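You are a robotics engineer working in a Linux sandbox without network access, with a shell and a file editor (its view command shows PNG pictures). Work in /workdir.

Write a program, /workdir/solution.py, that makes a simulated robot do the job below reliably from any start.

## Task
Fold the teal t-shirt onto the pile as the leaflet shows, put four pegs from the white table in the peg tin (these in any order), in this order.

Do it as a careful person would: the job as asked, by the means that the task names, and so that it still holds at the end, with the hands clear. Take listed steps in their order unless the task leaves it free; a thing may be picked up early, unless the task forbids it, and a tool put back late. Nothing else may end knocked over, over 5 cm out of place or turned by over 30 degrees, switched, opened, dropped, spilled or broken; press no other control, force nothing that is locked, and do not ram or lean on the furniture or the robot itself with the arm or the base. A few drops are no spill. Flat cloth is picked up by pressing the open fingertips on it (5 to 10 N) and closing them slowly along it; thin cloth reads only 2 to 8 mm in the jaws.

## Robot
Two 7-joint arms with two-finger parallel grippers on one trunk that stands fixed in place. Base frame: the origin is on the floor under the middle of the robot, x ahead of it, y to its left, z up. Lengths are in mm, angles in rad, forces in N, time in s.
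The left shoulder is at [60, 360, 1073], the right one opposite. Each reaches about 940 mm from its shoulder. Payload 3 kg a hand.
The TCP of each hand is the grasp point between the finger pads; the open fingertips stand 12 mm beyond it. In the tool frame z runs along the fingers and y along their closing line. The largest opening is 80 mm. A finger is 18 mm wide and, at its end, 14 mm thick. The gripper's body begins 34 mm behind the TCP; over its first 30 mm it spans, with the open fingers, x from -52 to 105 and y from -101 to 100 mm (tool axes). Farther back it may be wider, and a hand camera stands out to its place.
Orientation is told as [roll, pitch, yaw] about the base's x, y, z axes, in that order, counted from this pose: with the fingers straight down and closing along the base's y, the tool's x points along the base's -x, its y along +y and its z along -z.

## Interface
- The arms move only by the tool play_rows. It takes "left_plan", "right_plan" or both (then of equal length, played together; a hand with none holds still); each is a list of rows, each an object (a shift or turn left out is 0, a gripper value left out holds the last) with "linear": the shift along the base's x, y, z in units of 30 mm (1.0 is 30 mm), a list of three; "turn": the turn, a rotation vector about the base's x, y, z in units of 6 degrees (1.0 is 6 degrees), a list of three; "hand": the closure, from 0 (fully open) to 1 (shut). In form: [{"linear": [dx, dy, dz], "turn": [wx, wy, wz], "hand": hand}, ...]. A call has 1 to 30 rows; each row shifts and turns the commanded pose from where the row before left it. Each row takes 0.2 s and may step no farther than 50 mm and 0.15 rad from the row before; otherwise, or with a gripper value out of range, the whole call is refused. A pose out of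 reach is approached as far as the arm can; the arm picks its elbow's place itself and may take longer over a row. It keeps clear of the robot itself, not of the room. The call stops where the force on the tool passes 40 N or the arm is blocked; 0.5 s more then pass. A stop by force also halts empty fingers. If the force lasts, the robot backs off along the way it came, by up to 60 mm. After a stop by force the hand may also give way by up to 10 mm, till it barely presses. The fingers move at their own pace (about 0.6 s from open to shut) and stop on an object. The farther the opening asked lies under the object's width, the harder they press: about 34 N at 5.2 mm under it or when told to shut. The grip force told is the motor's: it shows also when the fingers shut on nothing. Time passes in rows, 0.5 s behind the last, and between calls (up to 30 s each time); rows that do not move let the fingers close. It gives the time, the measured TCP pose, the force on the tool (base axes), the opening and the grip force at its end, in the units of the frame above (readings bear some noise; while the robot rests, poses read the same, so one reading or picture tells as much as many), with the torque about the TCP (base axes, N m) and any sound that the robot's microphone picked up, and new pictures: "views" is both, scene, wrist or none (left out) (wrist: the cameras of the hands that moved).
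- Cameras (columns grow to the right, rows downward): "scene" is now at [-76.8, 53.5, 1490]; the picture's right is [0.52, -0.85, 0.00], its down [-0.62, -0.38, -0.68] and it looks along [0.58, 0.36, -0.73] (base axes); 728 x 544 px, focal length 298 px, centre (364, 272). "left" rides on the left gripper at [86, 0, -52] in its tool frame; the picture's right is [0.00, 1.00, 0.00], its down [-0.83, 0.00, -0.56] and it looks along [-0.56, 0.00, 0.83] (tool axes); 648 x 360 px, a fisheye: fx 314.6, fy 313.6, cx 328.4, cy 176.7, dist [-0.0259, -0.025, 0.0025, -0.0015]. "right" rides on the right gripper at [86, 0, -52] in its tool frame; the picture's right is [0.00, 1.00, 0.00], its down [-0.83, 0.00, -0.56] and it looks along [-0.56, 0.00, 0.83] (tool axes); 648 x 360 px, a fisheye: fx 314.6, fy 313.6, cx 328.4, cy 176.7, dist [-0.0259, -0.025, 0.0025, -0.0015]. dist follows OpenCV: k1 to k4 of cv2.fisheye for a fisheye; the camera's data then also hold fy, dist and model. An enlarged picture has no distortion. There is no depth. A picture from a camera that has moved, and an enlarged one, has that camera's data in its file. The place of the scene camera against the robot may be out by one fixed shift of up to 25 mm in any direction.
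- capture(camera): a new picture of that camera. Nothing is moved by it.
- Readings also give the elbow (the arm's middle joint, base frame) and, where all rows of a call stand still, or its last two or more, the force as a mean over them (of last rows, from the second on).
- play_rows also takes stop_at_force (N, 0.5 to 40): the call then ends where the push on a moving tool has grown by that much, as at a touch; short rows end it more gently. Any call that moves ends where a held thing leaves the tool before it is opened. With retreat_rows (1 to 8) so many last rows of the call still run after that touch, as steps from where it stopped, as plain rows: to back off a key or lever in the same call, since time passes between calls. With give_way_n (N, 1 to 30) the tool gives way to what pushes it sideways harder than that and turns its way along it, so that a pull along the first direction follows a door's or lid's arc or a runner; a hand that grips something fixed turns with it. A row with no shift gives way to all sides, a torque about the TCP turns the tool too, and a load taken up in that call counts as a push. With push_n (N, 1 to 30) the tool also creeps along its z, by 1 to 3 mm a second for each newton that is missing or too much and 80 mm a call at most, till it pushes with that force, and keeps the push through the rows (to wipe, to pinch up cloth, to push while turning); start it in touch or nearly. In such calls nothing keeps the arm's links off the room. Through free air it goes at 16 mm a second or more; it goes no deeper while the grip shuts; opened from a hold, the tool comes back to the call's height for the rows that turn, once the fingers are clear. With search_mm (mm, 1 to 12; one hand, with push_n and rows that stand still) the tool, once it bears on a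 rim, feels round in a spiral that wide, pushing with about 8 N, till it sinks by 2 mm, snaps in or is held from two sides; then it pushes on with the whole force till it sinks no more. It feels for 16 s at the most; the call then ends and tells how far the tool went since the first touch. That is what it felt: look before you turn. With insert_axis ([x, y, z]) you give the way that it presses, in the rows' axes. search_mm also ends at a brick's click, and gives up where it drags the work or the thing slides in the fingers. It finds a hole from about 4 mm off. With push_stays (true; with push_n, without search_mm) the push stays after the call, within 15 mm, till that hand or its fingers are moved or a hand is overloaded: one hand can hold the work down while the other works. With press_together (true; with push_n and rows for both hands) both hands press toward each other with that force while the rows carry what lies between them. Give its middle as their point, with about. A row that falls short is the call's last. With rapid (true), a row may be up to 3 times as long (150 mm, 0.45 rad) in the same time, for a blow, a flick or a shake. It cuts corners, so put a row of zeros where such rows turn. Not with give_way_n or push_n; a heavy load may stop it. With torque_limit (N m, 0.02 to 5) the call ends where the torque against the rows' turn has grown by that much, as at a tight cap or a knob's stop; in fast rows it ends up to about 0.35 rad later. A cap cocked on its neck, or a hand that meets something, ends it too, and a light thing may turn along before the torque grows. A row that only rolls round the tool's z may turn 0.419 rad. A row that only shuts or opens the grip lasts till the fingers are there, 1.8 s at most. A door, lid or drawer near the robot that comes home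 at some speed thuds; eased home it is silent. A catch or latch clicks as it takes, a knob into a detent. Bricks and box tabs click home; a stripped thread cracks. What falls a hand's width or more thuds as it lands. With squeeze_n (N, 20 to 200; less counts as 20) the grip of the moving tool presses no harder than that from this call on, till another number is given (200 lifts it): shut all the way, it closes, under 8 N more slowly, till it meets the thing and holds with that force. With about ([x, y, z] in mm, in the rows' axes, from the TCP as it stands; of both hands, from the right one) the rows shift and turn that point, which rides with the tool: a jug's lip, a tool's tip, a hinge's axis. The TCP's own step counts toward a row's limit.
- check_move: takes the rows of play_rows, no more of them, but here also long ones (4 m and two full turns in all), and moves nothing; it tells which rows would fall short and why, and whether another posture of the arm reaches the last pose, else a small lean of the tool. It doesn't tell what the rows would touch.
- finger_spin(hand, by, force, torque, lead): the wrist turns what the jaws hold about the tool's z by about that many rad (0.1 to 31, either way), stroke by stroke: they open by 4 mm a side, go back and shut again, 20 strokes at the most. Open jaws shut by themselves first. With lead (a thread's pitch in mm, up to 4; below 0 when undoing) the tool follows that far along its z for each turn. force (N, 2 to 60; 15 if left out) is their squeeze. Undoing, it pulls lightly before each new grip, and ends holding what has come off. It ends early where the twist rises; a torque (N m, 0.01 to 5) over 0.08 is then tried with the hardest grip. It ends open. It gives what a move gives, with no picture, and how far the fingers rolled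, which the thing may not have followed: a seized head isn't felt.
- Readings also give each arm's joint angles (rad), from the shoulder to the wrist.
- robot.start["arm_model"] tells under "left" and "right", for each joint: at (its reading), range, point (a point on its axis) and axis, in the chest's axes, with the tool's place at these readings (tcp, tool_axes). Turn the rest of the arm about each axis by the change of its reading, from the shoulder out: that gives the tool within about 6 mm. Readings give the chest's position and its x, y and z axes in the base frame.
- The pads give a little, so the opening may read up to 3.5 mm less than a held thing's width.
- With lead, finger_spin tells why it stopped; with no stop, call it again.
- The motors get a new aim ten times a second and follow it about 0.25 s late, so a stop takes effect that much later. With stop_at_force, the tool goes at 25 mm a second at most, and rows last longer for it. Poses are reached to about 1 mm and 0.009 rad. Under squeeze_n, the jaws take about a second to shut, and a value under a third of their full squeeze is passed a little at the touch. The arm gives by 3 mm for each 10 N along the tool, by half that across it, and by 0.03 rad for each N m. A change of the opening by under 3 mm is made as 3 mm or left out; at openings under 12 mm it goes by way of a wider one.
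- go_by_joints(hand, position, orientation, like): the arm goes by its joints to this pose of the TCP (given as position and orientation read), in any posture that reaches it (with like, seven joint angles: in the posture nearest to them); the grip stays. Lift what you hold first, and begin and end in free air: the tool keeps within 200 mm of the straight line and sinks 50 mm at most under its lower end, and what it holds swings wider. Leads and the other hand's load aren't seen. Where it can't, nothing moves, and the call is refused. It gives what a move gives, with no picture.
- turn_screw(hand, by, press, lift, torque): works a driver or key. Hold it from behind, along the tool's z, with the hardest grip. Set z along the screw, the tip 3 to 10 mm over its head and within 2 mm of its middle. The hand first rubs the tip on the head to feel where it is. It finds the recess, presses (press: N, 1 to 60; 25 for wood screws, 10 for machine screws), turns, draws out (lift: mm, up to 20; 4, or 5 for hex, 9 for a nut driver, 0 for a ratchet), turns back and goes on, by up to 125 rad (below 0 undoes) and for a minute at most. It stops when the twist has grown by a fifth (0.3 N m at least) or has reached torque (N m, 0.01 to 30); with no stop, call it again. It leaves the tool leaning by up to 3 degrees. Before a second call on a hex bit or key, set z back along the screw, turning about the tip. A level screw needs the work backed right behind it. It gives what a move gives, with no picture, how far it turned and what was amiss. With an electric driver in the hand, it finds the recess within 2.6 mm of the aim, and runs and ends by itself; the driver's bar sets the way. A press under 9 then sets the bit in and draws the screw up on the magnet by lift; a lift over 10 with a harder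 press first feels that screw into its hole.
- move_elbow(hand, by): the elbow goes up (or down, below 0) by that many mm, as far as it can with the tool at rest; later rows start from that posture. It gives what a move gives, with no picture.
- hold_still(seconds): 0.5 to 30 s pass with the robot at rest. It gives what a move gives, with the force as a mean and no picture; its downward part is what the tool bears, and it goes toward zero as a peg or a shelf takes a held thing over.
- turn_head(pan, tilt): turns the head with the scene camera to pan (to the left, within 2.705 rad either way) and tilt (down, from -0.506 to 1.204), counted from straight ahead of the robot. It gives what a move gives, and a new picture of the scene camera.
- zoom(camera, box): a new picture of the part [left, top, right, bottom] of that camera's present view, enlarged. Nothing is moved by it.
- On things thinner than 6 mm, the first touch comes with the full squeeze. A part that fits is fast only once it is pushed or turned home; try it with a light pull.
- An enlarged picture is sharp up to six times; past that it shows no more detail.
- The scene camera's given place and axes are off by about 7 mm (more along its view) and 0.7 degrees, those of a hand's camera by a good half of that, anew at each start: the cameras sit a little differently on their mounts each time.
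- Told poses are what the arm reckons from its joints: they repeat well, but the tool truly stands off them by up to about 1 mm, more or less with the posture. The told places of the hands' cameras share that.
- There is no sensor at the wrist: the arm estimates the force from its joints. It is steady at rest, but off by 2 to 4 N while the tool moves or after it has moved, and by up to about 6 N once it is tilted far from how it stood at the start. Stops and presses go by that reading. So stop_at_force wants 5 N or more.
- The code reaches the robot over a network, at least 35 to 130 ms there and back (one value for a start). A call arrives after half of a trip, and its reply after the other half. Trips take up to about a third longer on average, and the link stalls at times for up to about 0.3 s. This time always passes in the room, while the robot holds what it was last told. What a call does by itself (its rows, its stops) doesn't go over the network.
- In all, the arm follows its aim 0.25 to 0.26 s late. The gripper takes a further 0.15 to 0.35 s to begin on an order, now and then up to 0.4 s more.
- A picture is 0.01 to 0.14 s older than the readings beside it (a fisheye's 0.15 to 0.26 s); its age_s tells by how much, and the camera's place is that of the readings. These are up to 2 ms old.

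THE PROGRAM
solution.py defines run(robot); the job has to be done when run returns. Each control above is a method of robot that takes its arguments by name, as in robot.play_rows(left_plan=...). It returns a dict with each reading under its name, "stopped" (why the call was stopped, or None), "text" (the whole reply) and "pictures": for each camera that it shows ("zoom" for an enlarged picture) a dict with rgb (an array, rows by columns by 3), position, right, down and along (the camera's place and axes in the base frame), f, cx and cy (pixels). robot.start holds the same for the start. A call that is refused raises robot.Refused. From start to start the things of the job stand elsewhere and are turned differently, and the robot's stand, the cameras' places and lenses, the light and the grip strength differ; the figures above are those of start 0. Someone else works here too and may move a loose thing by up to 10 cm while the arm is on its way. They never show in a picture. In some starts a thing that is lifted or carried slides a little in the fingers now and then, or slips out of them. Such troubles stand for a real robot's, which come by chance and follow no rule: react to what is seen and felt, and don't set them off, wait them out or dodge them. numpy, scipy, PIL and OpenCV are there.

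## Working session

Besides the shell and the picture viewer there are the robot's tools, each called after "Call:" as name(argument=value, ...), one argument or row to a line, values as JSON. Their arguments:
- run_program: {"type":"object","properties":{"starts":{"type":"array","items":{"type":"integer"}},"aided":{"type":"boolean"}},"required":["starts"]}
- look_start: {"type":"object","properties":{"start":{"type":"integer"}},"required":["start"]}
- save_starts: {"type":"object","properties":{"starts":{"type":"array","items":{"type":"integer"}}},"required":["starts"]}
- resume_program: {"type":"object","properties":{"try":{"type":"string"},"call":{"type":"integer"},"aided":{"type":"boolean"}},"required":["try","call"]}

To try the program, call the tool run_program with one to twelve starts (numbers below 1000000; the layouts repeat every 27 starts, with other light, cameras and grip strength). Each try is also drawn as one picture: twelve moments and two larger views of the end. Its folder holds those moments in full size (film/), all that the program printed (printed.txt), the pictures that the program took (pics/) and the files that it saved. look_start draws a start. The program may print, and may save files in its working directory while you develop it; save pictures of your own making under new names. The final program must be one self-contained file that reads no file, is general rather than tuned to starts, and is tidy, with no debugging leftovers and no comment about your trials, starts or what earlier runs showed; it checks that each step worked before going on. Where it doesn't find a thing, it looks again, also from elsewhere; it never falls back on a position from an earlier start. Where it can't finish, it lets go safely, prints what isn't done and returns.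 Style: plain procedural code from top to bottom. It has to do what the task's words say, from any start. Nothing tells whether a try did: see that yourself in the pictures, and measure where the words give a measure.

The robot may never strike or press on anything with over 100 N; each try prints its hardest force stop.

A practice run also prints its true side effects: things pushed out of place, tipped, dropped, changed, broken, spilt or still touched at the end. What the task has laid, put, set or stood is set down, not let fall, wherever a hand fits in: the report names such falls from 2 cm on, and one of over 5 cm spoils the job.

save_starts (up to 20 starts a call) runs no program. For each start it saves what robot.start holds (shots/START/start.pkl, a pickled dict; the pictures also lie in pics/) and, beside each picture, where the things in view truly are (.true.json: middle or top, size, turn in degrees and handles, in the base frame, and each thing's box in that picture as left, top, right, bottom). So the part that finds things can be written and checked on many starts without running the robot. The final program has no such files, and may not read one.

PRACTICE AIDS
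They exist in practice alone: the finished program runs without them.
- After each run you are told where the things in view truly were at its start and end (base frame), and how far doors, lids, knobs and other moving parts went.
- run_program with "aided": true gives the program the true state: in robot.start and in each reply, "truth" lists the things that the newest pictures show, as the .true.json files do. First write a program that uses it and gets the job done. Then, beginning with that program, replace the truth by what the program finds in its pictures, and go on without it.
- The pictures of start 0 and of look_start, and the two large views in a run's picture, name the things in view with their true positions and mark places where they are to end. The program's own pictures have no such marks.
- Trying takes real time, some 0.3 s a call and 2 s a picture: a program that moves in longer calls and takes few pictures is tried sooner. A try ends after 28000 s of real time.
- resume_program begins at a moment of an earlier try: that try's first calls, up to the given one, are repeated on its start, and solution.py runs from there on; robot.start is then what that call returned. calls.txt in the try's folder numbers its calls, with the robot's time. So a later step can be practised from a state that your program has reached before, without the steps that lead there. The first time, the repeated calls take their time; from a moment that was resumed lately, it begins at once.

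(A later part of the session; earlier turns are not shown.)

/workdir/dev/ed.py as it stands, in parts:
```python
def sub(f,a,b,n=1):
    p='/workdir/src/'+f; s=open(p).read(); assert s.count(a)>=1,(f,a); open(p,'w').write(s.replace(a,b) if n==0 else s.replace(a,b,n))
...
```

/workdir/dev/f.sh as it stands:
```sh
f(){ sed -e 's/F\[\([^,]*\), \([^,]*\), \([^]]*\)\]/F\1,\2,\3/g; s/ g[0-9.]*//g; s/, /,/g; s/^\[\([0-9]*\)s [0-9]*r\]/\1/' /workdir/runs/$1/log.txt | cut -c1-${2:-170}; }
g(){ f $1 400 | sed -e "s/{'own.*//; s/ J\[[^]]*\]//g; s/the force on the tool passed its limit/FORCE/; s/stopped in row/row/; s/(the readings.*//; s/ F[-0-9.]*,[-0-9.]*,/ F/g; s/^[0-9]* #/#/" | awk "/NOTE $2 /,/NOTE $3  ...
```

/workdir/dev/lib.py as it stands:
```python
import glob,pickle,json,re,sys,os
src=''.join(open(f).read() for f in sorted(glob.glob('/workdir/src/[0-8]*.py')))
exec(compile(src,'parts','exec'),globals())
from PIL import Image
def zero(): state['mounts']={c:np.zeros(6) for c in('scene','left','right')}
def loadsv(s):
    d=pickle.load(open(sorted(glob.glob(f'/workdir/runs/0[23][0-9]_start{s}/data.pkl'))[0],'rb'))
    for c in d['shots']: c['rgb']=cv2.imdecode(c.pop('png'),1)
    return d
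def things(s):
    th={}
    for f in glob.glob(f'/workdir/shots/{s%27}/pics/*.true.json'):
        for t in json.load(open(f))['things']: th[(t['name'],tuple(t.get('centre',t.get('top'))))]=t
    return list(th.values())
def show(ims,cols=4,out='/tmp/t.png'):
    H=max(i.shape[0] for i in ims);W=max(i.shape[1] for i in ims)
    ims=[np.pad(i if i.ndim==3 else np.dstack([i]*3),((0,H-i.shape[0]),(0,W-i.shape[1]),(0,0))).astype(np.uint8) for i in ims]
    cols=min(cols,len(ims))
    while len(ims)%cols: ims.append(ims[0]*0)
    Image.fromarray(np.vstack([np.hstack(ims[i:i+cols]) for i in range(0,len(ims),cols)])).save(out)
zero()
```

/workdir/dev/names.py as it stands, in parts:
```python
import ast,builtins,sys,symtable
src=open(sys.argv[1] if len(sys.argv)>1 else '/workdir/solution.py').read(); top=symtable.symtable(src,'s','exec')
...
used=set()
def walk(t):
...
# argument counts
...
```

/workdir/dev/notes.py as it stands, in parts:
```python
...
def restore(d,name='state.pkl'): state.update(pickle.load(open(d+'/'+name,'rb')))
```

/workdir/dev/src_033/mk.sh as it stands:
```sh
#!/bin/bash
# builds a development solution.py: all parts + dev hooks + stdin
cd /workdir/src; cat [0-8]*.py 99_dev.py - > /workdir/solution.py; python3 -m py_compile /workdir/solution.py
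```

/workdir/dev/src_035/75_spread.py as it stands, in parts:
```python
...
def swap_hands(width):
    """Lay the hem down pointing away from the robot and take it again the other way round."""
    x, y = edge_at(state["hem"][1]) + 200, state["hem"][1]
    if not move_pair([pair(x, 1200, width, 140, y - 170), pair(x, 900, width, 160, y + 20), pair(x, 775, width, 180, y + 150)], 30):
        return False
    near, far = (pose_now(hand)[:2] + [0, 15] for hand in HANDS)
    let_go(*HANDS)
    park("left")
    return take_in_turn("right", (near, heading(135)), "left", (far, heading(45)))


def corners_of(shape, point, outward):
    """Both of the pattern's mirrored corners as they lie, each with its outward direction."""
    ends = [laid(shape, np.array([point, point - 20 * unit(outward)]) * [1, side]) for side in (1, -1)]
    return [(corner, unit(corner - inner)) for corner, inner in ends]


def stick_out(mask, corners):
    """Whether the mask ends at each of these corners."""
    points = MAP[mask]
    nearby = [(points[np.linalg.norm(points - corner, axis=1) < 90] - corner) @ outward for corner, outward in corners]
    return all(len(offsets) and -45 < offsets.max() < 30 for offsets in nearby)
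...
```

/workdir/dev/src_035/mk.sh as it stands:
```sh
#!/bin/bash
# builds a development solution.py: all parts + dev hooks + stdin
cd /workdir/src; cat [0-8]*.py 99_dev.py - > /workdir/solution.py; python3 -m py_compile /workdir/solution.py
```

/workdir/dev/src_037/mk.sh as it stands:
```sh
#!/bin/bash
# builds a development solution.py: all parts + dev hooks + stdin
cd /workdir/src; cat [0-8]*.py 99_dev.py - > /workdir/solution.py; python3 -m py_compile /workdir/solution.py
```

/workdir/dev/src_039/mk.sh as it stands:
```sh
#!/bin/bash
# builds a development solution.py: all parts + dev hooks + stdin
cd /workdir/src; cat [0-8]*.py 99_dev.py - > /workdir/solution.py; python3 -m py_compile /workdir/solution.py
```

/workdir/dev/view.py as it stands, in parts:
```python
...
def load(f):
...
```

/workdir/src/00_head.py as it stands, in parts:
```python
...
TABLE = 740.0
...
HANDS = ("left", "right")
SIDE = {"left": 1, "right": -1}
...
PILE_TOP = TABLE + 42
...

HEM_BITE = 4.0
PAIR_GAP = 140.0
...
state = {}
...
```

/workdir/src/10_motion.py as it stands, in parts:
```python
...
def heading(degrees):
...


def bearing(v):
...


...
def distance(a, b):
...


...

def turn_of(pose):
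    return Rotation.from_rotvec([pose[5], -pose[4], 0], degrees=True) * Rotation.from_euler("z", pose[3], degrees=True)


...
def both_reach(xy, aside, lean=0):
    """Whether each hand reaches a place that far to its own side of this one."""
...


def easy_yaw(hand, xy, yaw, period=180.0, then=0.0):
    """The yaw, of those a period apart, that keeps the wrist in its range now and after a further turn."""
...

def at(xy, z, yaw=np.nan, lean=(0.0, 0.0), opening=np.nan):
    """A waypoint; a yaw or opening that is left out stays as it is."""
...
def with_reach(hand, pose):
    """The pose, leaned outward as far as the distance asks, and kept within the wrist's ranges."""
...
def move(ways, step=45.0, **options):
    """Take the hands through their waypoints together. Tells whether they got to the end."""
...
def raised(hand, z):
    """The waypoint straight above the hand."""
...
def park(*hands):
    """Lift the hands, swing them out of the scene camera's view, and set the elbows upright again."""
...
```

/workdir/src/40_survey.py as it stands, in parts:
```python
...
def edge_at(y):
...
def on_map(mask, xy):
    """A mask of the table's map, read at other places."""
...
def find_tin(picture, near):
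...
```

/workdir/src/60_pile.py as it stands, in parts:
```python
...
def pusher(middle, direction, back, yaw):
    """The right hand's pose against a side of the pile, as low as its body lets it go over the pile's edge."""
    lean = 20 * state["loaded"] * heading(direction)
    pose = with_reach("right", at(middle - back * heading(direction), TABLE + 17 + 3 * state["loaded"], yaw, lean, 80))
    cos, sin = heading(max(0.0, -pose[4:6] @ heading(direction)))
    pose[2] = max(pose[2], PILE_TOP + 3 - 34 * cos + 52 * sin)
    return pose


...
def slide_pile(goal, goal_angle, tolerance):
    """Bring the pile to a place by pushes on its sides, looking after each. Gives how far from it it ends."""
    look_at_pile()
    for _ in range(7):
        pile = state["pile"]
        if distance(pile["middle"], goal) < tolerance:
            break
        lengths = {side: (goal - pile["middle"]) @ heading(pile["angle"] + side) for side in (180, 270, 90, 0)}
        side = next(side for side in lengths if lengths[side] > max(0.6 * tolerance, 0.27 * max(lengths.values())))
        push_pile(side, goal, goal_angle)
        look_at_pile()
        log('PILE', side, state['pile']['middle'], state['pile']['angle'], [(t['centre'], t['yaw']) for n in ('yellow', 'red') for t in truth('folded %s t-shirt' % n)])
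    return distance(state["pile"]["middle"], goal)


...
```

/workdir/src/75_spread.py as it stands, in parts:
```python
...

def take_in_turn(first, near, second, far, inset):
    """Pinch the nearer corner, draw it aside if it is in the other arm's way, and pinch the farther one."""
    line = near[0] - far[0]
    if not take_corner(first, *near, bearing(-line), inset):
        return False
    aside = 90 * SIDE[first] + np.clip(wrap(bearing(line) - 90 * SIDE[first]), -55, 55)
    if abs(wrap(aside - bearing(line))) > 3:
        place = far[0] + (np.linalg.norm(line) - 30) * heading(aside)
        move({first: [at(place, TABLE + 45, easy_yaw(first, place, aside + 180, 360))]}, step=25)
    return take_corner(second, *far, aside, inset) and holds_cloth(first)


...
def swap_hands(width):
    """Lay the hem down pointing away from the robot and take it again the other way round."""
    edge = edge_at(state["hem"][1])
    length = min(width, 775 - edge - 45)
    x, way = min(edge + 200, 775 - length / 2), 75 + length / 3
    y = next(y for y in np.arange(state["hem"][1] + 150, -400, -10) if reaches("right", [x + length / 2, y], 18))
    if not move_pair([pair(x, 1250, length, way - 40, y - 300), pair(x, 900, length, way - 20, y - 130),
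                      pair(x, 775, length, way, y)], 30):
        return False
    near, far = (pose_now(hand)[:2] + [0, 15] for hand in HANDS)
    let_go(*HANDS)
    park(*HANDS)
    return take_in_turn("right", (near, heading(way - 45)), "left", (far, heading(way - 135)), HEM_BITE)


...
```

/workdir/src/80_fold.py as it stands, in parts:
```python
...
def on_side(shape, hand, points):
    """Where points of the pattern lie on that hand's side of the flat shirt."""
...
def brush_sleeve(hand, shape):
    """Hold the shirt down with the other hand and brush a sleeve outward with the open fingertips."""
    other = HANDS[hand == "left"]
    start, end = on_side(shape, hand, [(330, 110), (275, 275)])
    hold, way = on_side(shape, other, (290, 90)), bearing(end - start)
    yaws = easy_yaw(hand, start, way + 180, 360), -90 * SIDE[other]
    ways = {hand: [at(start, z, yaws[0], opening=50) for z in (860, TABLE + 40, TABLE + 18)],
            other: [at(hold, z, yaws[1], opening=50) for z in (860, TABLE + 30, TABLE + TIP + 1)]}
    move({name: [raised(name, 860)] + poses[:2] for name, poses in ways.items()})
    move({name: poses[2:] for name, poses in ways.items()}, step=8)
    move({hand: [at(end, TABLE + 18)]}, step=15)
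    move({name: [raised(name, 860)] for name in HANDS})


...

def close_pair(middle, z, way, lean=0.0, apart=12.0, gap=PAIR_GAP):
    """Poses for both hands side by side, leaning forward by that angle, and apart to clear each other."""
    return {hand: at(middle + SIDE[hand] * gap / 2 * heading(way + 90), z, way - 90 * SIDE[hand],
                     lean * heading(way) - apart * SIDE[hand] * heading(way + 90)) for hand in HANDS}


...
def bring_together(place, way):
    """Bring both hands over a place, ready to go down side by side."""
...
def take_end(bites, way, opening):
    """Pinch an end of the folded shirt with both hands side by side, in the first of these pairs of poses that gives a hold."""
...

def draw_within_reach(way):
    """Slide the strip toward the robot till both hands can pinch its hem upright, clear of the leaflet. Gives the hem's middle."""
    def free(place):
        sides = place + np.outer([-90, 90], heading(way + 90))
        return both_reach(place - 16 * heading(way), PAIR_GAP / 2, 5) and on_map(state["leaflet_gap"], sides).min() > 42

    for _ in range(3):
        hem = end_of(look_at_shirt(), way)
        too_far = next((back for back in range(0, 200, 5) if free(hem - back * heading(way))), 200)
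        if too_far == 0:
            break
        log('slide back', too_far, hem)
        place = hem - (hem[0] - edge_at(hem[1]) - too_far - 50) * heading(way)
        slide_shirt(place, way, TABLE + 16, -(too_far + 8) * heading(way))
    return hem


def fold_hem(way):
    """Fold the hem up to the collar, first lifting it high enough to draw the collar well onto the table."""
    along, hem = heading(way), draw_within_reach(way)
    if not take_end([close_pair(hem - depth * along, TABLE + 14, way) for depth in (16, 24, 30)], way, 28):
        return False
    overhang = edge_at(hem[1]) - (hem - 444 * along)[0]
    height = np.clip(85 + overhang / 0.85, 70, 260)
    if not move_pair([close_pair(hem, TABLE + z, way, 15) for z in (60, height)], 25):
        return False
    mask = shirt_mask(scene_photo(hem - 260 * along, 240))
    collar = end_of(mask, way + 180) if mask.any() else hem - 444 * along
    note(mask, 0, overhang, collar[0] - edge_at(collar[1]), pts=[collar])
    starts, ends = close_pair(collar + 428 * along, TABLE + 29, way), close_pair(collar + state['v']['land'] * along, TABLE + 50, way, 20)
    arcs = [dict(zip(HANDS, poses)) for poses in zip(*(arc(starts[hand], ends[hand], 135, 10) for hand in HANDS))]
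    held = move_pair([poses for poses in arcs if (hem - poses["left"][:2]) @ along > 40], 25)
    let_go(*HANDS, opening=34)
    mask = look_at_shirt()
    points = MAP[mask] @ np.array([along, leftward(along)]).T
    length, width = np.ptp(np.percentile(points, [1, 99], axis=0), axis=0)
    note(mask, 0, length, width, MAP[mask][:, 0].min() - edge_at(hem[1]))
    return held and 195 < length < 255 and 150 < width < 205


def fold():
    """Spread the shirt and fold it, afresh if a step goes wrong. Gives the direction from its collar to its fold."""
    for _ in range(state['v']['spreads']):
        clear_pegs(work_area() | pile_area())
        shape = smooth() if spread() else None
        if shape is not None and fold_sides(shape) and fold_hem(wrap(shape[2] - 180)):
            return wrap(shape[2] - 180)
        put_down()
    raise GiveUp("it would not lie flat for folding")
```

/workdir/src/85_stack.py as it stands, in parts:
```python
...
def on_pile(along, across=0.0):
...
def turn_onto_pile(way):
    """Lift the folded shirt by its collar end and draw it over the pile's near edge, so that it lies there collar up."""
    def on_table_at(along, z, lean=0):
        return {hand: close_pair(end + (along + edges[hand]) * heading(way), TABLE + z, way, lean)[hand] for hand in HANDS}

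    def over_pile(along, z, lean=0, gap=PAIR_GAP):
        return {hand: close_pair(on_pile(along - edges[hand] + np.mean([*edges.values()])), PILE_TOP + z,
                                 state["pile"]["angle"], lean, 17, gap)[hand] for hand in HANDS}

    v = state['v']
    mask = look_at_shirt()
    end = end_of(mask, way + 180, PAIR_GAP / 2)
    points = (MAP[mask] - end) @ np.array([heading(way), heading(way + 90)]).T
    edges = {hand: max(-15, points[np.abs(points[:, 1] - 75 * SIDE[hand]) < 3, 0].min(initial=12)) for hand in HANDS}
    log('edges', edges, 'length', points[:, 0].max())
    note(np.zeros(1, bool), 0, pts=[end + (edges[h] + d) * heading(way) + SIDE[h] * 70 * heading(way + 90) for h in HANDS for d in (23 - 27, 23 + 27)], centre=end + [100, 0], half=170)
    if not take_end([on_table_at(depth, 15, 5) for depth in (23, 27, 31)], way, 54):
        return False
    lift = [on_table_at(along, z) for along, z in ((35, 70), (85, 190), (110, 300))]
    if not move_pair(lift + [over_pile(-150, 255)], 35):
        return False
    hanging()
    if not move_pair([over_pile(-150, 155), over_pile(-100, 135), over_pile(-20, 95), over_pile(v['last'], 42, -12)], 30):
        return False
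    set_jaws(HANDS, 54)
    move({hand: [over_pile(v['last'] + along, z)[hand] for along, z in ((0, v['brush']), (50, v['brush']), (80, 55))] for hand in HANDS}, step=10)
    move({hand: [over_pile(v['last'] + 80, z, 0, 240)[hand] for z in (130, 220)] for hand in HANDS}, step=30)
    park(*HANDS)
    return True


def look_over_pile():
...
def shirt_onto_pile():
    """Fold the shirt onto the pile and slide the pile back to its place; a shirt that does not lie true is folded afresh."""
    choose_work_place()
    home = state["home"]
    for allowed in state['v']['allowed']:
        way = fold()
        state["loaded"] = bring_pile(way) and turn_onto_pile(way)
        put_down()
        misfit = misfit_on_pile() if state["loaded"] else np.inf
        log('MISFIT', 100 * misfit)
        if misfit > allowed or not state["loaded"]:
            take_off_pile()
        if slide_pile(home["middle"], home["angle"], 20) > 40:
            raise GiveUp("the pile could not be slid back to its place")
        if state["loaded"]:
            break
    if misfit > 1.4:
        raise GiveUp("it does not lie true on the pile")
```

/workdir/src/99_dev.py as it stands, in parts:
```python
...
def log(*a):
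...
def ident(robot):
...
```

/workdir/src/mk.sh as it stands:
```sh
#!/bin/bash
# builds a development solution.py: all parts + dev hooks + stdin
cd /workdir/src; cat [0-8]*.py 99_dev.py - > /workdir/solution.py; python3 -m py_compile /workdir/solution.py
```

View /tmp/t.png

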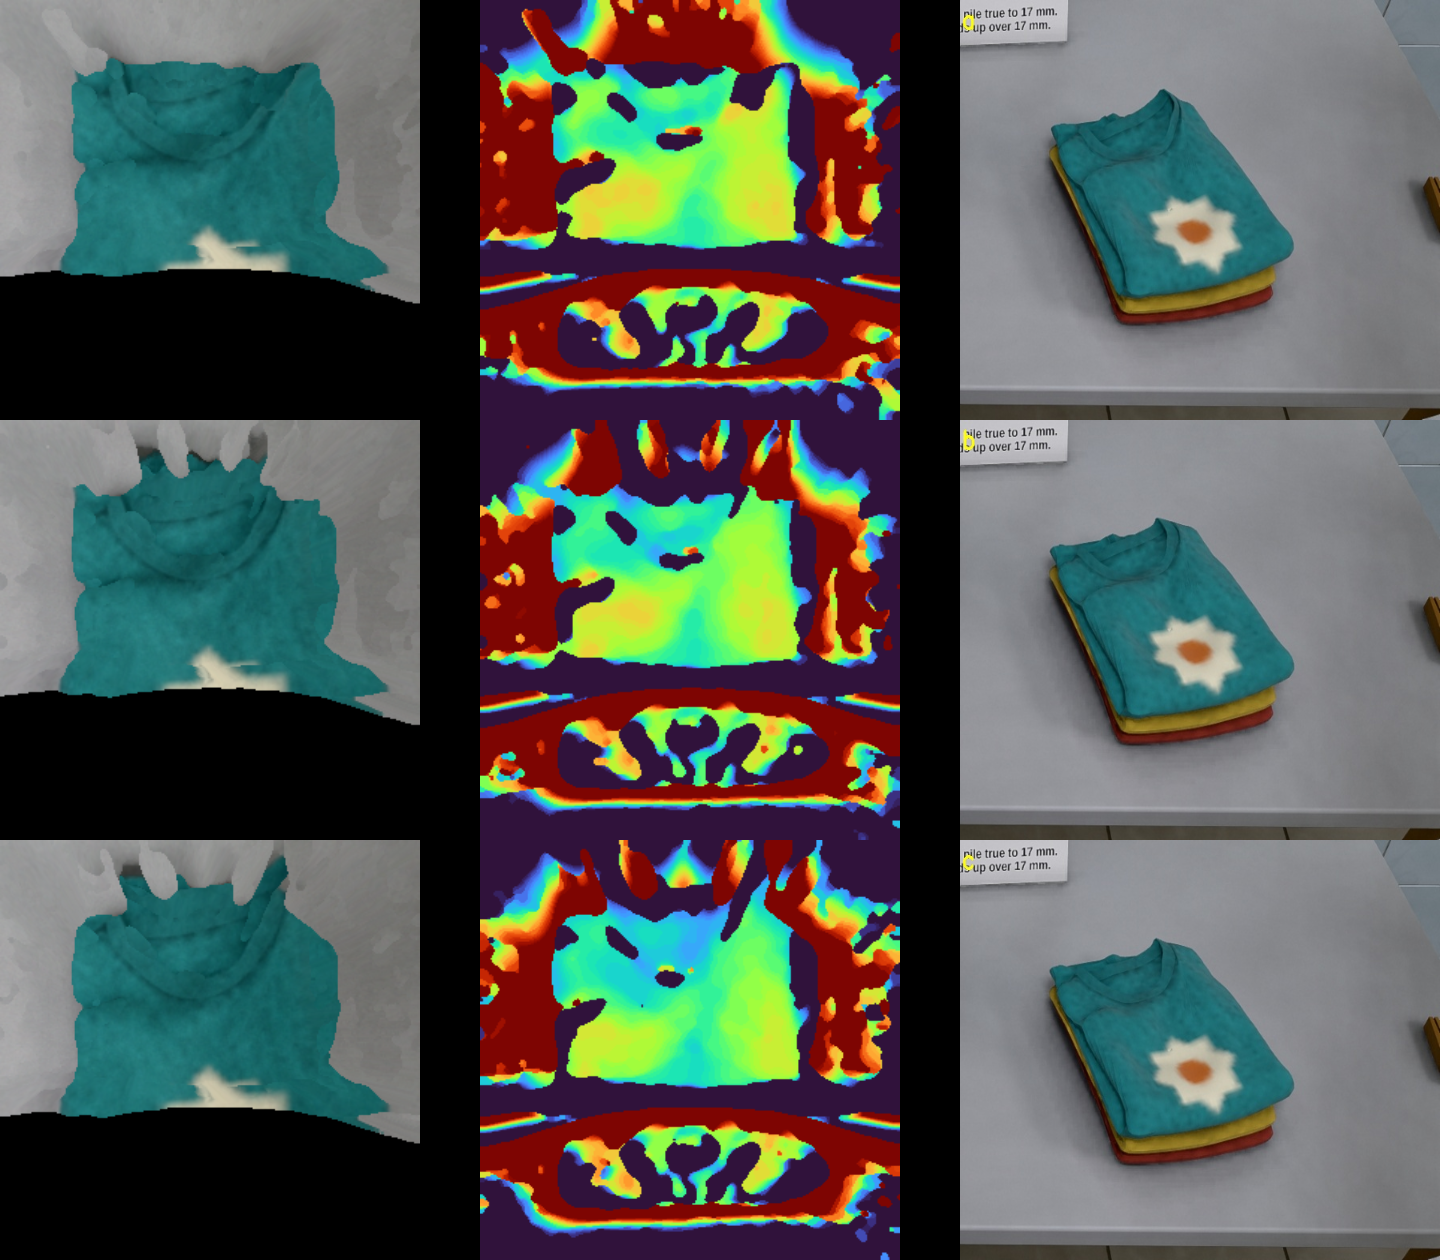

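View /workdir/start0/pics/000_scene.png

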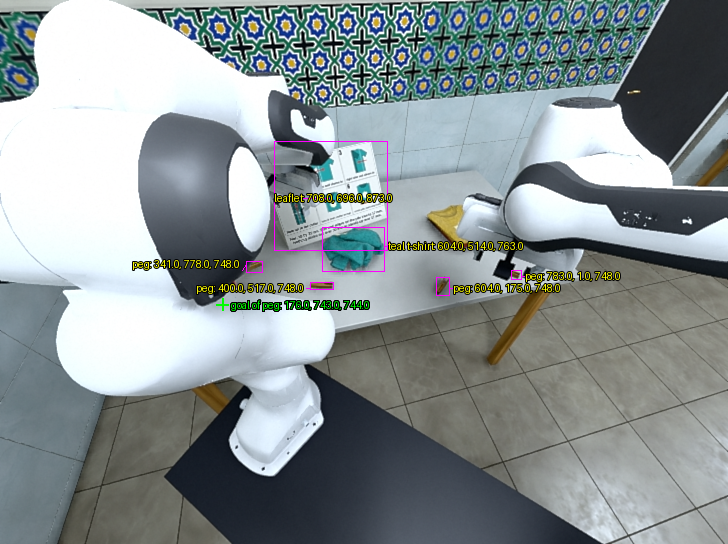

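```bash
cd /workdir/dev; python3 - <<'E'
from lib import *
for t in things(0): print({k:t[k] for k in t if k in('name','centre','top','yaw','size')})
E
ls ../shots; ls ../runs/010_start0 ../runs/*start0 | head -30
```

```text
{'name': 'teal t-shirt', 'centre': [604.0, 514.0, 763.0]}
{'name': 'peg', 'centre': [400.0, 517.0, 748.0], 'size': [74.0, 18.0, 16.0], 'yaw': -57.0}
{'name': 'peg tin inside', 'top': [176.0, 743.0, 744.0], 'size': [124.0, 104.0], 'yaw': 58.0}
{'name': 'peg', 'centre': [341.0, 778.0, 748.0], 'size': [74.0, 18.0, 16.0], 'yaw': 151.0}
{'name': 'peg', 'centre': [783.0, 1.0, 748.0], 'size': [74.0, 18.0, 16.0], 'yaw': -92.0}
{'name': 'peg', 'centre': [604.0, 175.0, 748.0], 'size': [74.0, 18.0, 16.0], 'yaw': -4.0}
{'name': 'peg tin', 'centre': [176.0, 743.0, 762.0], 'size': [140.0, 120.0, 45.0], 'yaw': 58.0}
{'name': 'leaflet', 'centre': [708.0, 696.0, 873.0], 'size': [420.0, 193.0, 265.0], 'yaw': -31.0}
0
1
10
11
12
13
14
15
16
17
18
19
2
20
21
22
23
24
25
26
3
4
5
6
7
8
9
../runs/010_start0:
calls.txt
data.pkl
film
film.png
log.txt
pics
printed.txt
solution.py

../runs/010_start0:
calls.txt
data.pkl
film
film.png
log.txt
pics
printed.txt
solution.py
```

```bash
cd /workdir/dev; cat > t_tin.py <<'E'
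from notes import *
for r in sys.argv[1:]:
    d='/workdir/runs/'+r; restore(d); near=state['tin']['middle']; last=near
    calls=[l.split() for l in open(d+'/calls.txt')]; ns=[int(c[0]) for c in calls if len(c)>3 and c[3] in('zoom','capture','turn_head')]
    fs=sorted(glob.glob(d+'/pics/*.png'),key=lambda f:int(os.path.basename(f).split('_')[0]))[3:]
    notes=[(pickle.load(open(f,'rb'))['n'],f[-6:-4],pickle.load(open(f,'rb'))['a']) for f in sorted(glob.glob(d+'/note*.pkl'))]
    print(r,near.round(),state['hem'])
    for n,f in zip(ns,fs):
        if not f.endswith('scene.png') or n<30: continue
        t=find_tin(dict(load(f),camera='scene'),near)
        if t and t['misfit']<6 and distance(t['middle'],last)>4:
            last=t['middle']; print('  ',n,last.round(),t['angle'],[(k,str(a[1:2])[:30]) for m,k,a in notes if m<=n+2][-2:])
E
python3 t_tin.py 048_start9 048_start2 048_start8 048_start3
```

```text
048_start9 [522. 359.] [806.   0.]
048_start2 [814. 179.] [783. -70.]
048_start8 [801. 184.] [831. -80.]
048_start3 [862. 347.] [831.   0.]
```

```bash
cd /workdir/dev; python3 notes.py '048_start9,048_start2' 240 '0,12' 8
```

```text
(no output)
```

View /tmp/t.png

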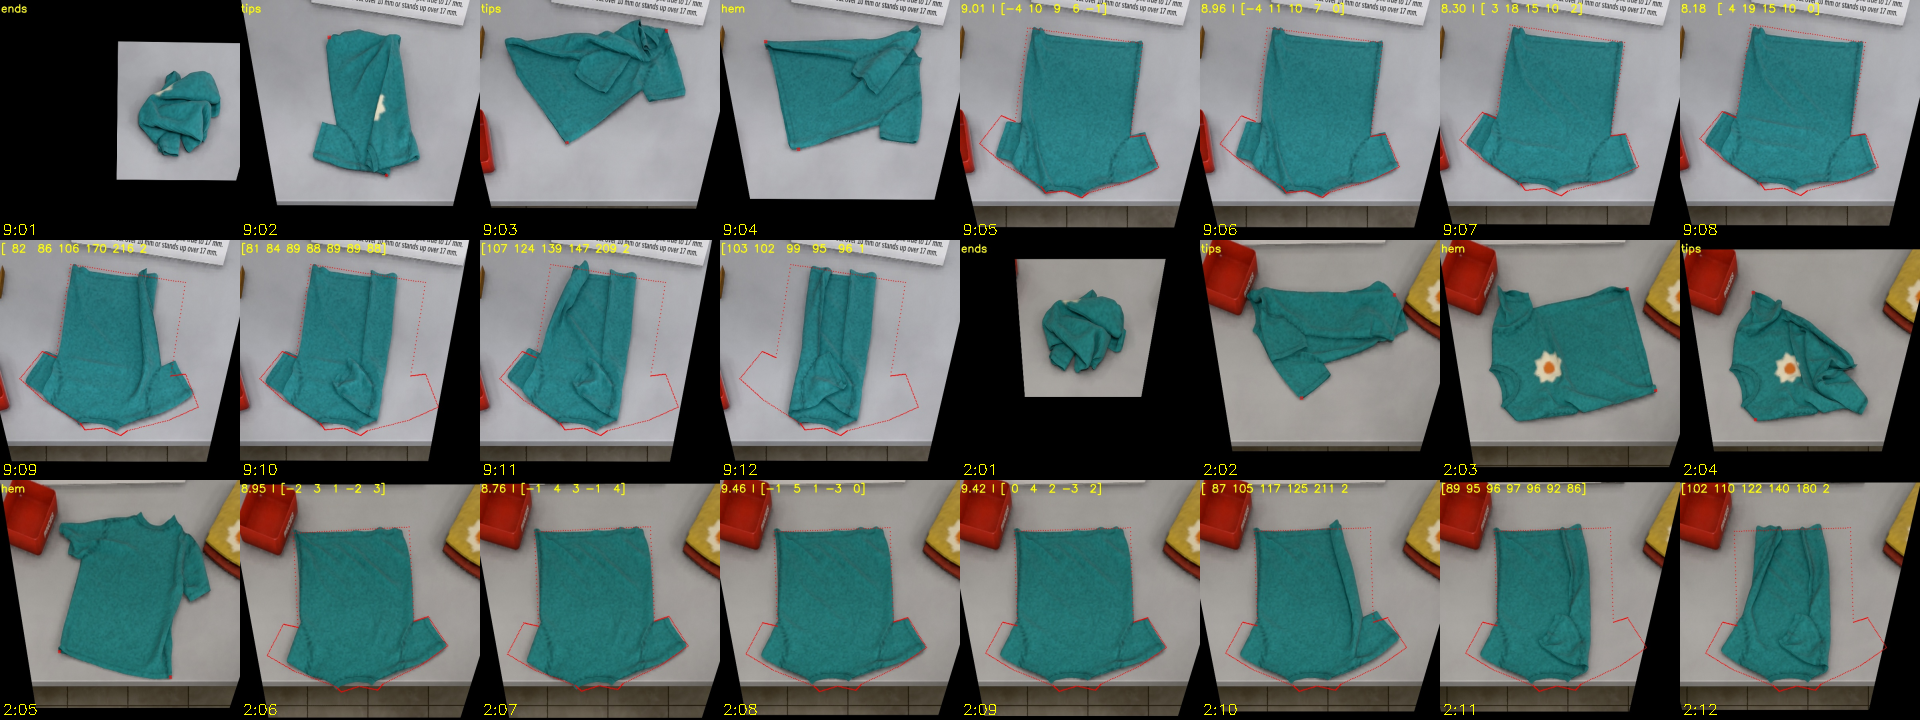

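```bash
cd /workdir/dev; cp -r ../src src_048; cat ed.py; cat > /tmp/e.py <<'E'
from ed import *
sub('75_spread.py','''def take_in_turn(first, near, second, far, inset):
    """Pinch the nearer corner, draw it aside if it is in the other arm's way, and pinch the farther one."""''',
'''def take_in_turn(first, near, second, far, inset, slack=0):
    """Pinch the nearer corner, draw it aside if it is in the other arm's way, and pinch the farther one."""''')
sub('75_spread.py','(np.linalg.norm(line) - 30) * heading(aside)','(np.linalg.norm(line) + slack - 30) * heading(aside)')
sub('75_spread.py','(far, heading(way - 135)), HEM_BITE)','(far, heading(way - 135)), HEM_BITE, width - length)')
sub('60_pile.py','TABLE + 17 + 3 * state["loaded"]','TABLE + 17 - 2 * state["loaded"]')
sub('60_pile.py','for _ in range(7):','for _ in range(10):')
sub('80_fold.py','''    hold, way = on_side(shape, other, (290, 90)), bearing(end - start)
''','''    hold, way = on_side(shape, other, (290, 90)), bearing(end - start)
    end = next((place for place in np.linspace(end, start, 20) if on_map(state["clear"], place) > 42), start)
''')
sub('80_fold.py','''def close_pair(middle, z, way, lean=0.0, apart=12.0, gap=PAIR_GAP):
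    """Poses for both hands side by side, leaning forward by that angle, and apart to clear each other."""
    return {hand: at(middle + SIDE[hand] * gap / 2 * heading(way + 90), z, way - 90 * SIDE[hand],
                     lean * heading(way) - apart * SIDE[hand] * heading(way + 90)) for hand in HANDS}
''','''def close_pair(middle, z, way, lean=0.0, apart=12.0, gap=PAIR_GAP, toe=0.0):
    """Poses for both hands side by side, leaning forward by that angle, and apart to clear each other.
    Toed forward by an angle, they reach farther with the fingertips still level."""
    yaws = {hand: way - (90 - toe) * SIDE[hand] for hand in HANDS}
    return {hand: at(middle + SIDE[hand] * gap / 2 * heading(way + 90), z, yaw,
                     lean * heading(way) + (apart + 0.4 * toe) * heading(yaw)) for hand, yaw in yaws.items()}
''')
sub('80_fold.py','''def draw_within_reach(way):
    """Slide the strip toward the robot till both hands can pinch its hem upright, clear of the leaflet. Gives the hem's middle."""''',
'''def draw_within_reach(way, toe):
    """Slide the strip toward the robot till both hands can pinch its hem, clear of the leaflet. Gives the hem's middle."""''')
sub('80_fold.py','PAIR_GAP / 2, 5) and on_map(state["leaflet_gap"], sides).min() > 42','PAIR_GAP / 2, 5 + toe / 2) and on_map(state["leaflet_gap"], sides).min() > 42 - toe / 2')
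sub('80_fold.py','''    along, hem = heading(way), draw_within_reach(way)
    if not take_end([close_pair(hem - depth * along, TABLE + 14, way) for depth in (16, 24, 30)], way, 28):''',
'''    toe = 30 * (edge_at(state["hem"][1]) > 460)
    along, hem = heading(way), draw_within_reach(way, toe)
    if not take_end([close_pair(hem - depth * along, TABLE + 14, way, toe=toe) for depth in (16, 24, 30)], way, 28):''')
sub('80_fold.py','[close_pair(hem, TABLE + z, way, 15) for z in (60, height)]','[close_pair(hem, TABLE + z, way, 15 - toe / 3, toe=toe) for z in (60, height)]')
sub('80_fold.py','''    starts, ends = close_pair(collar + 428 * along, TABLE + 29, way), close_pair(collar + state['v']['land'] * along, TABLE + 50, way, 20)
''','''    starts = close_pair(collar + 428 * along, TABLE + 29, way, toe=toe)
    ends = close_pair(collar + 48 * along, TABLE + 50, way, 20 - toe / 2, toe=toe)
''')
sub('80_fold.py','''    for _ in range(state['v']['spreads']):
''','''    while has_time():
''')
sub('10_motion.py','''def turn_of(pose):''','''def has_time(for_seconds=0):
    return state["readings"]["time"] + for_seconds < PATIENCE


def turn_of(pose):''')
sub('00_head.py','''HEM_BITE = 4.0''','''PATIENCE = 2400.0
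HEM_BITE = 4.0''')
sub('85_stack.py',"    v = state['v']\n","")
sub('85_stack.py',"over_pile(v['last'], 42, -12)","over_pile(53, 42, -12)")
sub('85_stack.py',"""[over_pile(v['last'] + along, z)[hand] for along, z in ((0, v['brush']), (50, v['brush']), (80, 55))]""","""[over_pile(along, z)[hand] for along, z in ((53, 35), (103, 35), (133, 55))]""")
sub('85_stack.py',"over_pile(v['last'] + 80, z, 0, 240)","over_pile(133, z, 0, 240)")
sub('85_stack.py','''    park(*HANDS)
    return True

''','''    park("left")
    pat_collar()
    return True


def pat_collar():
    """Press down the tucks that the fingers have left at the collar."""
    for place in (on_pile(88, 55), on_pile(72), on_pile(88, -55)):
        yaw = easy_yaw("right", place, state["pile"]["angle"])
        move({"right": [raised("right", 860), at(place, 860, yaw, opening=30), at(place, PILE_TOP + 50)]})
        move({"right": [at(place, PILE_TOP + 22)]}, step=8)
    park("right")

''')
sub('85_stack.py','''    for allowed in state['v']['allowed']:
''','''    for allowed in (1.0, 1.15, 1.3, 1.3, np.inf):
''')
sub('85_stack.py','''        if misfit > allowed or not state["loaded"]:''','''        if not state["loaded"] or (misfit > allowed and has_time(400)):''')
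sub('85_stack.py','misfit > 1.4','misfit > 1.3')
E
PYTHONPATH=. python3 /tmp/e.py; cat > /tmp/x4.py <<'E'
def run(robot):
    state.update(robot=robot,readings=dict(robot.start),opening=dict.fromkeys(HANDS,80.0))
    park(*HANDS)
    for toe,x,y in((30,845,0),(30,820,-100),(36,852,0)):
        log('toe',toe,x,y,both_reach([x,y],70,5+toe/2))
        P=np.array([x,y]); bring_together(P,0)
        for z in (870,850):
            log(move({h:[np.r_[p[:6],28]] for h,p in close_pair(P,z,0,toe=toe).items()}))
        log({h:(with_reach(h,p)-p).round(1).tolist() for h,p in close_pair(P,754,0,toe=toe).items()})
        rows={h+'_plan':[{'linear':[0,0,-96/30]}] for h in HANDS}
        log(robot.check_move(**rows)['text'][:400])
        log(move({h:[p] for h,p in close_pair(P,900,0,15-toe/3,toe=toe).items()}))
        log(move({h:[p] for h,p in close_pair(np.array([560,y]),900,0,20-toe/2,toe=toe).items()}))
        log(robot.check_move(**{h+'_plan':[{'linear':[0,0,-110/30]}] for h in HANDS})['text'][:400])
E
cd ../src; ./mk.sh < /tmp/x4.py
```

```text
def sub(f,a,b,n=1):
    p='/workdir/src/'+f; s=open(p).read(); assert s.count(a)>=1,(f,a); open(p,'w').write(s.replace(a,b) if n==0 else s.replace(a,b,n))
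def fn(f,name,new):
    """replace a top-level function"""
    import re
    p='/workdir/src/'+f; s=open(p).read()
    m=re.search(r'^def %s\(.*?(?=^def |^# ----|\Z)'%name,s,re.S|re.M); assert m,(f,name)
    tail=s[m.end():]; open(p,'w').write(s[:m.start()]+((new.strip('\n')+('\n\n\n' if tail else '\n')) if new else '')+tail)
def add(f,new):
    p='/workdir/src/'+f; s=open(p).read().rstrip('\n'); open(p,'w').write(s+'\n\n\n'+new.strip('\n')+'\n')
```

Call:
run_program(
  starts=[23],
  aided=true,
)

```text
start 23: the program ran to its end; ended at 38 s after 27 calls; force stops 0; side effects: none; picture: runs/050_start23/film.png
truly, at the start (base frame, mm): teal t-shirt middle [710.0, -154.0, 763.0], its own corners (two of the hem, then the upper outer ends) [[681.0, -164.0, 751.0], [675.0, -183.0, 741.0], [762.0, -201.0, 741.0], [614.0, -114.0, 741.0]], the middle of its top edge [753.0, -109.0, 742.0], 22% lying open; peg middle [572.0, -588.0, 748.0], turned 47.0 degrees; peg tin inside top [893.0, 335.0, 744.0], turned -98.0 degrees; peg middle [713.0, -241.0, 748.0], turned -17.0 degrees; peg middle [679.0, 412.0, 748.0], turned 103.0 degrees; peg middle [650.0, 3.0, 748.0], turned -29.0 degrees; peg tin middle [893.0, 335.0, 762.0], turned -98.0 degrees; folded yellow t-shirt middle [753.0, -537.0, 771.0], turned -82.0 degrees; folded red t-shirt middle [755.0, -540.0, 750.0], turned -84.0 degrees
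truly, at the end (base frame, mm): teal t-shirt middle [710.0, -154.0, 763.0], its own corners (two of the hem, then the upper outer ends) [[681.0, -164.0, 751.0], [675.0, -183.0, 741.0], [762.0, -201.0, 741.0], [614.0, -114.0, 741.0]], the middle of its top edge [753.0, -109.0, 742.0], 22% lying open; peg middle [572.0, -588.0, 748.0], turned 47.0 degrees; peg tin inside top [893.0, 335.0, 744.0], turned -98.0 degrees; peg middle [713.0, -241.0, 748.0], turned -17.0 degrees; peg middle [679.0, 412.0, 748.0], turned 103.0 degrees; peg middle [650.0, 3.0, 748.0], turned -29.0 degrees; peg tin middle [893.0, 335.0, 762.0], turned -98.0 degrees
```

```bash
cd /workdir/dev; . ./f.sh; r=$(ls ../runs | tail -1); f $r 330
```

```text
3 #1 l [390,600,1100,0,0,0] F-0.8,-0.5,-1.6 o79.9 r [389,-600,1100,0,0,0] F-1.6,-0.9,-0.2 o79.9 
5 toe 30 845 0 True
9 #4 l [844,119,899,-90,5,-13] F-0.1,-1.1,-1.0 o79.9 r [844,-120,899,90,5,13] F-2.4,-1.1,0.2 o79.9 
11 #5 l [845,70,850,-90,9,-15] F-0.2,-0.7,-0.6 o79.9 r [846,-70,851,90,8,15] F-2.1,0.4,0.8 o79.9 
12 #6 l [845,71,869,-60,12,-21] F0.6,-2.5,-1.1 o28.5 r [845,-71,870,60,12,21] F-2.9,0.7,-1.3 o28.1 
12 True
13 #7 l [845,70,851,-60,12,-21] F-0.6,-2.1,-1.8 o28.5 r [845,-69,851,60,12,21] F-1.9,1.2,-1.5 o28.1 
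13 True
13 {'left': [0.0,0.0,0.0,0.0,0.0,0.0,nan],'right': [0.0,0.0,0.0,0.0,0.0,0.0,nan]}
13 every row is in reach
14 #8 l [845,70,900,-60,17,-21] F0.1,-1.3,-1.4 o28.5 r [844,-71,900,60,17,20] F-3.8,1.6,-2.1 o28.1 
14 True
17 #9 l [560,70,900,-60,17,-21] F-0.4,1.3,-1.7 o28.5 r [560,-70,899,60,17,21] F-1.4,-1.2,-0.7 o28.1 
17 True
17 every row is in reach
17 toe 30 820 -100 False
19 #10 l [820,20,899,-90,6,-15] F-0.1,-3.0,-1.5 o28.5 r [821,-220,900,90,-1,12] F-1.8,-1.0,-0.7 o28.1 
21 #11 l [820,-30,851,-90,12,-18] F-2.0,-1.3,-1.1 o28.5 r [820,-170,850,90,0,12] F-2.3,-1.4,0.7 o28.1 
22 #12 l [820,-31,870,-60,12,-21] F0.0,-1.8,-3.0 o28.5 r [820,-171,870,60,12,21] F-3.0,1.9,-0.2 o28.1 
22 True
23 #13 l [820,-30,849,-60,12,-20] F0.2,-1.8,-2.0 o28.5 r [820,-169,850,60,12,21] F-2.4,2.2,-0.2 o28.1 
23 True
23 {'left': [0.0,0.0,0.0,0.0,5.3,-2.7,nan],'right': [0.0,0.0,0.0,0.0,0.0,0.0,nan]}
23 every row is in reach
24 #14 l [820,-30,901,-60,17,-21] F-1.3,-1.7,-1.9 o28.5 r [819,-171,900,60,17,21] F-3.0,0.1,-1.3 o28.1 
24 True
27 #15 l [562,-30,899,-60,17,-21] F-0.7,-0.3,-1.4 o28.5 r [560,-170,900,60,17,21] F-2.5,-0.2,0.0 o28.1 J[-0.6,0.3,0.9,2.5,0.4,0.1,-1.1] 
27 True
27 every row is in reach
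27 toe 36 852 0 True
30 #16 l [851,119,901,-90,6,-14] F-0.3,-1.3,-0.6 o28.5 r [853,-120,901,90,6,14] F-3.8,-2.7,-1.5 o28.1 
32 #17 l [851,71,850,-90,11,-16] F-0.2,-1.5,-1.9 o28.5 r [852,-70,849,90,10,16] F-2.4,-0.1,1.6 o28.1 
34 #18 l [852,69,869,-54,15,-21] F-1.3,-0.3,-1.6 o28.5 r [852,-70,870,54,16,21] F-2.0,0.4,1.1 o28.1 
34 True
34 #19 l [852,70,850,-54,16,-22] F0.3,-1.6,-0.3 o28.5 r [852,-70,852,54,16,21] F-2.9,0.0,-0.4 o28.1 
34 True
34 {'left': [0.0,0.0,0.0,0.0,0.0,0.0,nan],'right': [0.0,0.0,0.0,0.0,0.0,0.0,nan]}
34 every row is in reach
36 #20 l [852,70,900,-54,18,-21] F0.7,-1.0,-1.4 o28.5 r [852,-70,899,54,18,21] F-2.4,0.6,-0.6 o28.1 
36 True
38 #21 l [562,70,900,-54,18,-21] F-2.1,0.3,-3.3 o28.5 J[-0.1,0.3,0.6,2.4,0.1,0.0,-0.6] r [561,-69,900,54,18,22] F-3.1,-0.6,-1.0 o28.1 J[-0.1,0.3,0.6,2.4,0.1,0.0,-0.6] 
38 True
38 every row is in reach
```

```bash
cd /workdir/src; cat > /tmp/run_full.py <<'E'
def setup(robot):
    log(ident(robot))
E
./mk.sh < /tmp/run_full.py; cd ../dev; python3 names.py; grep -n "state\['v'\]\|v\[" ../src/[0-8]*.py | grep -v "v\[[01]\]"
```

```text
unused ['run', 'snap']
```

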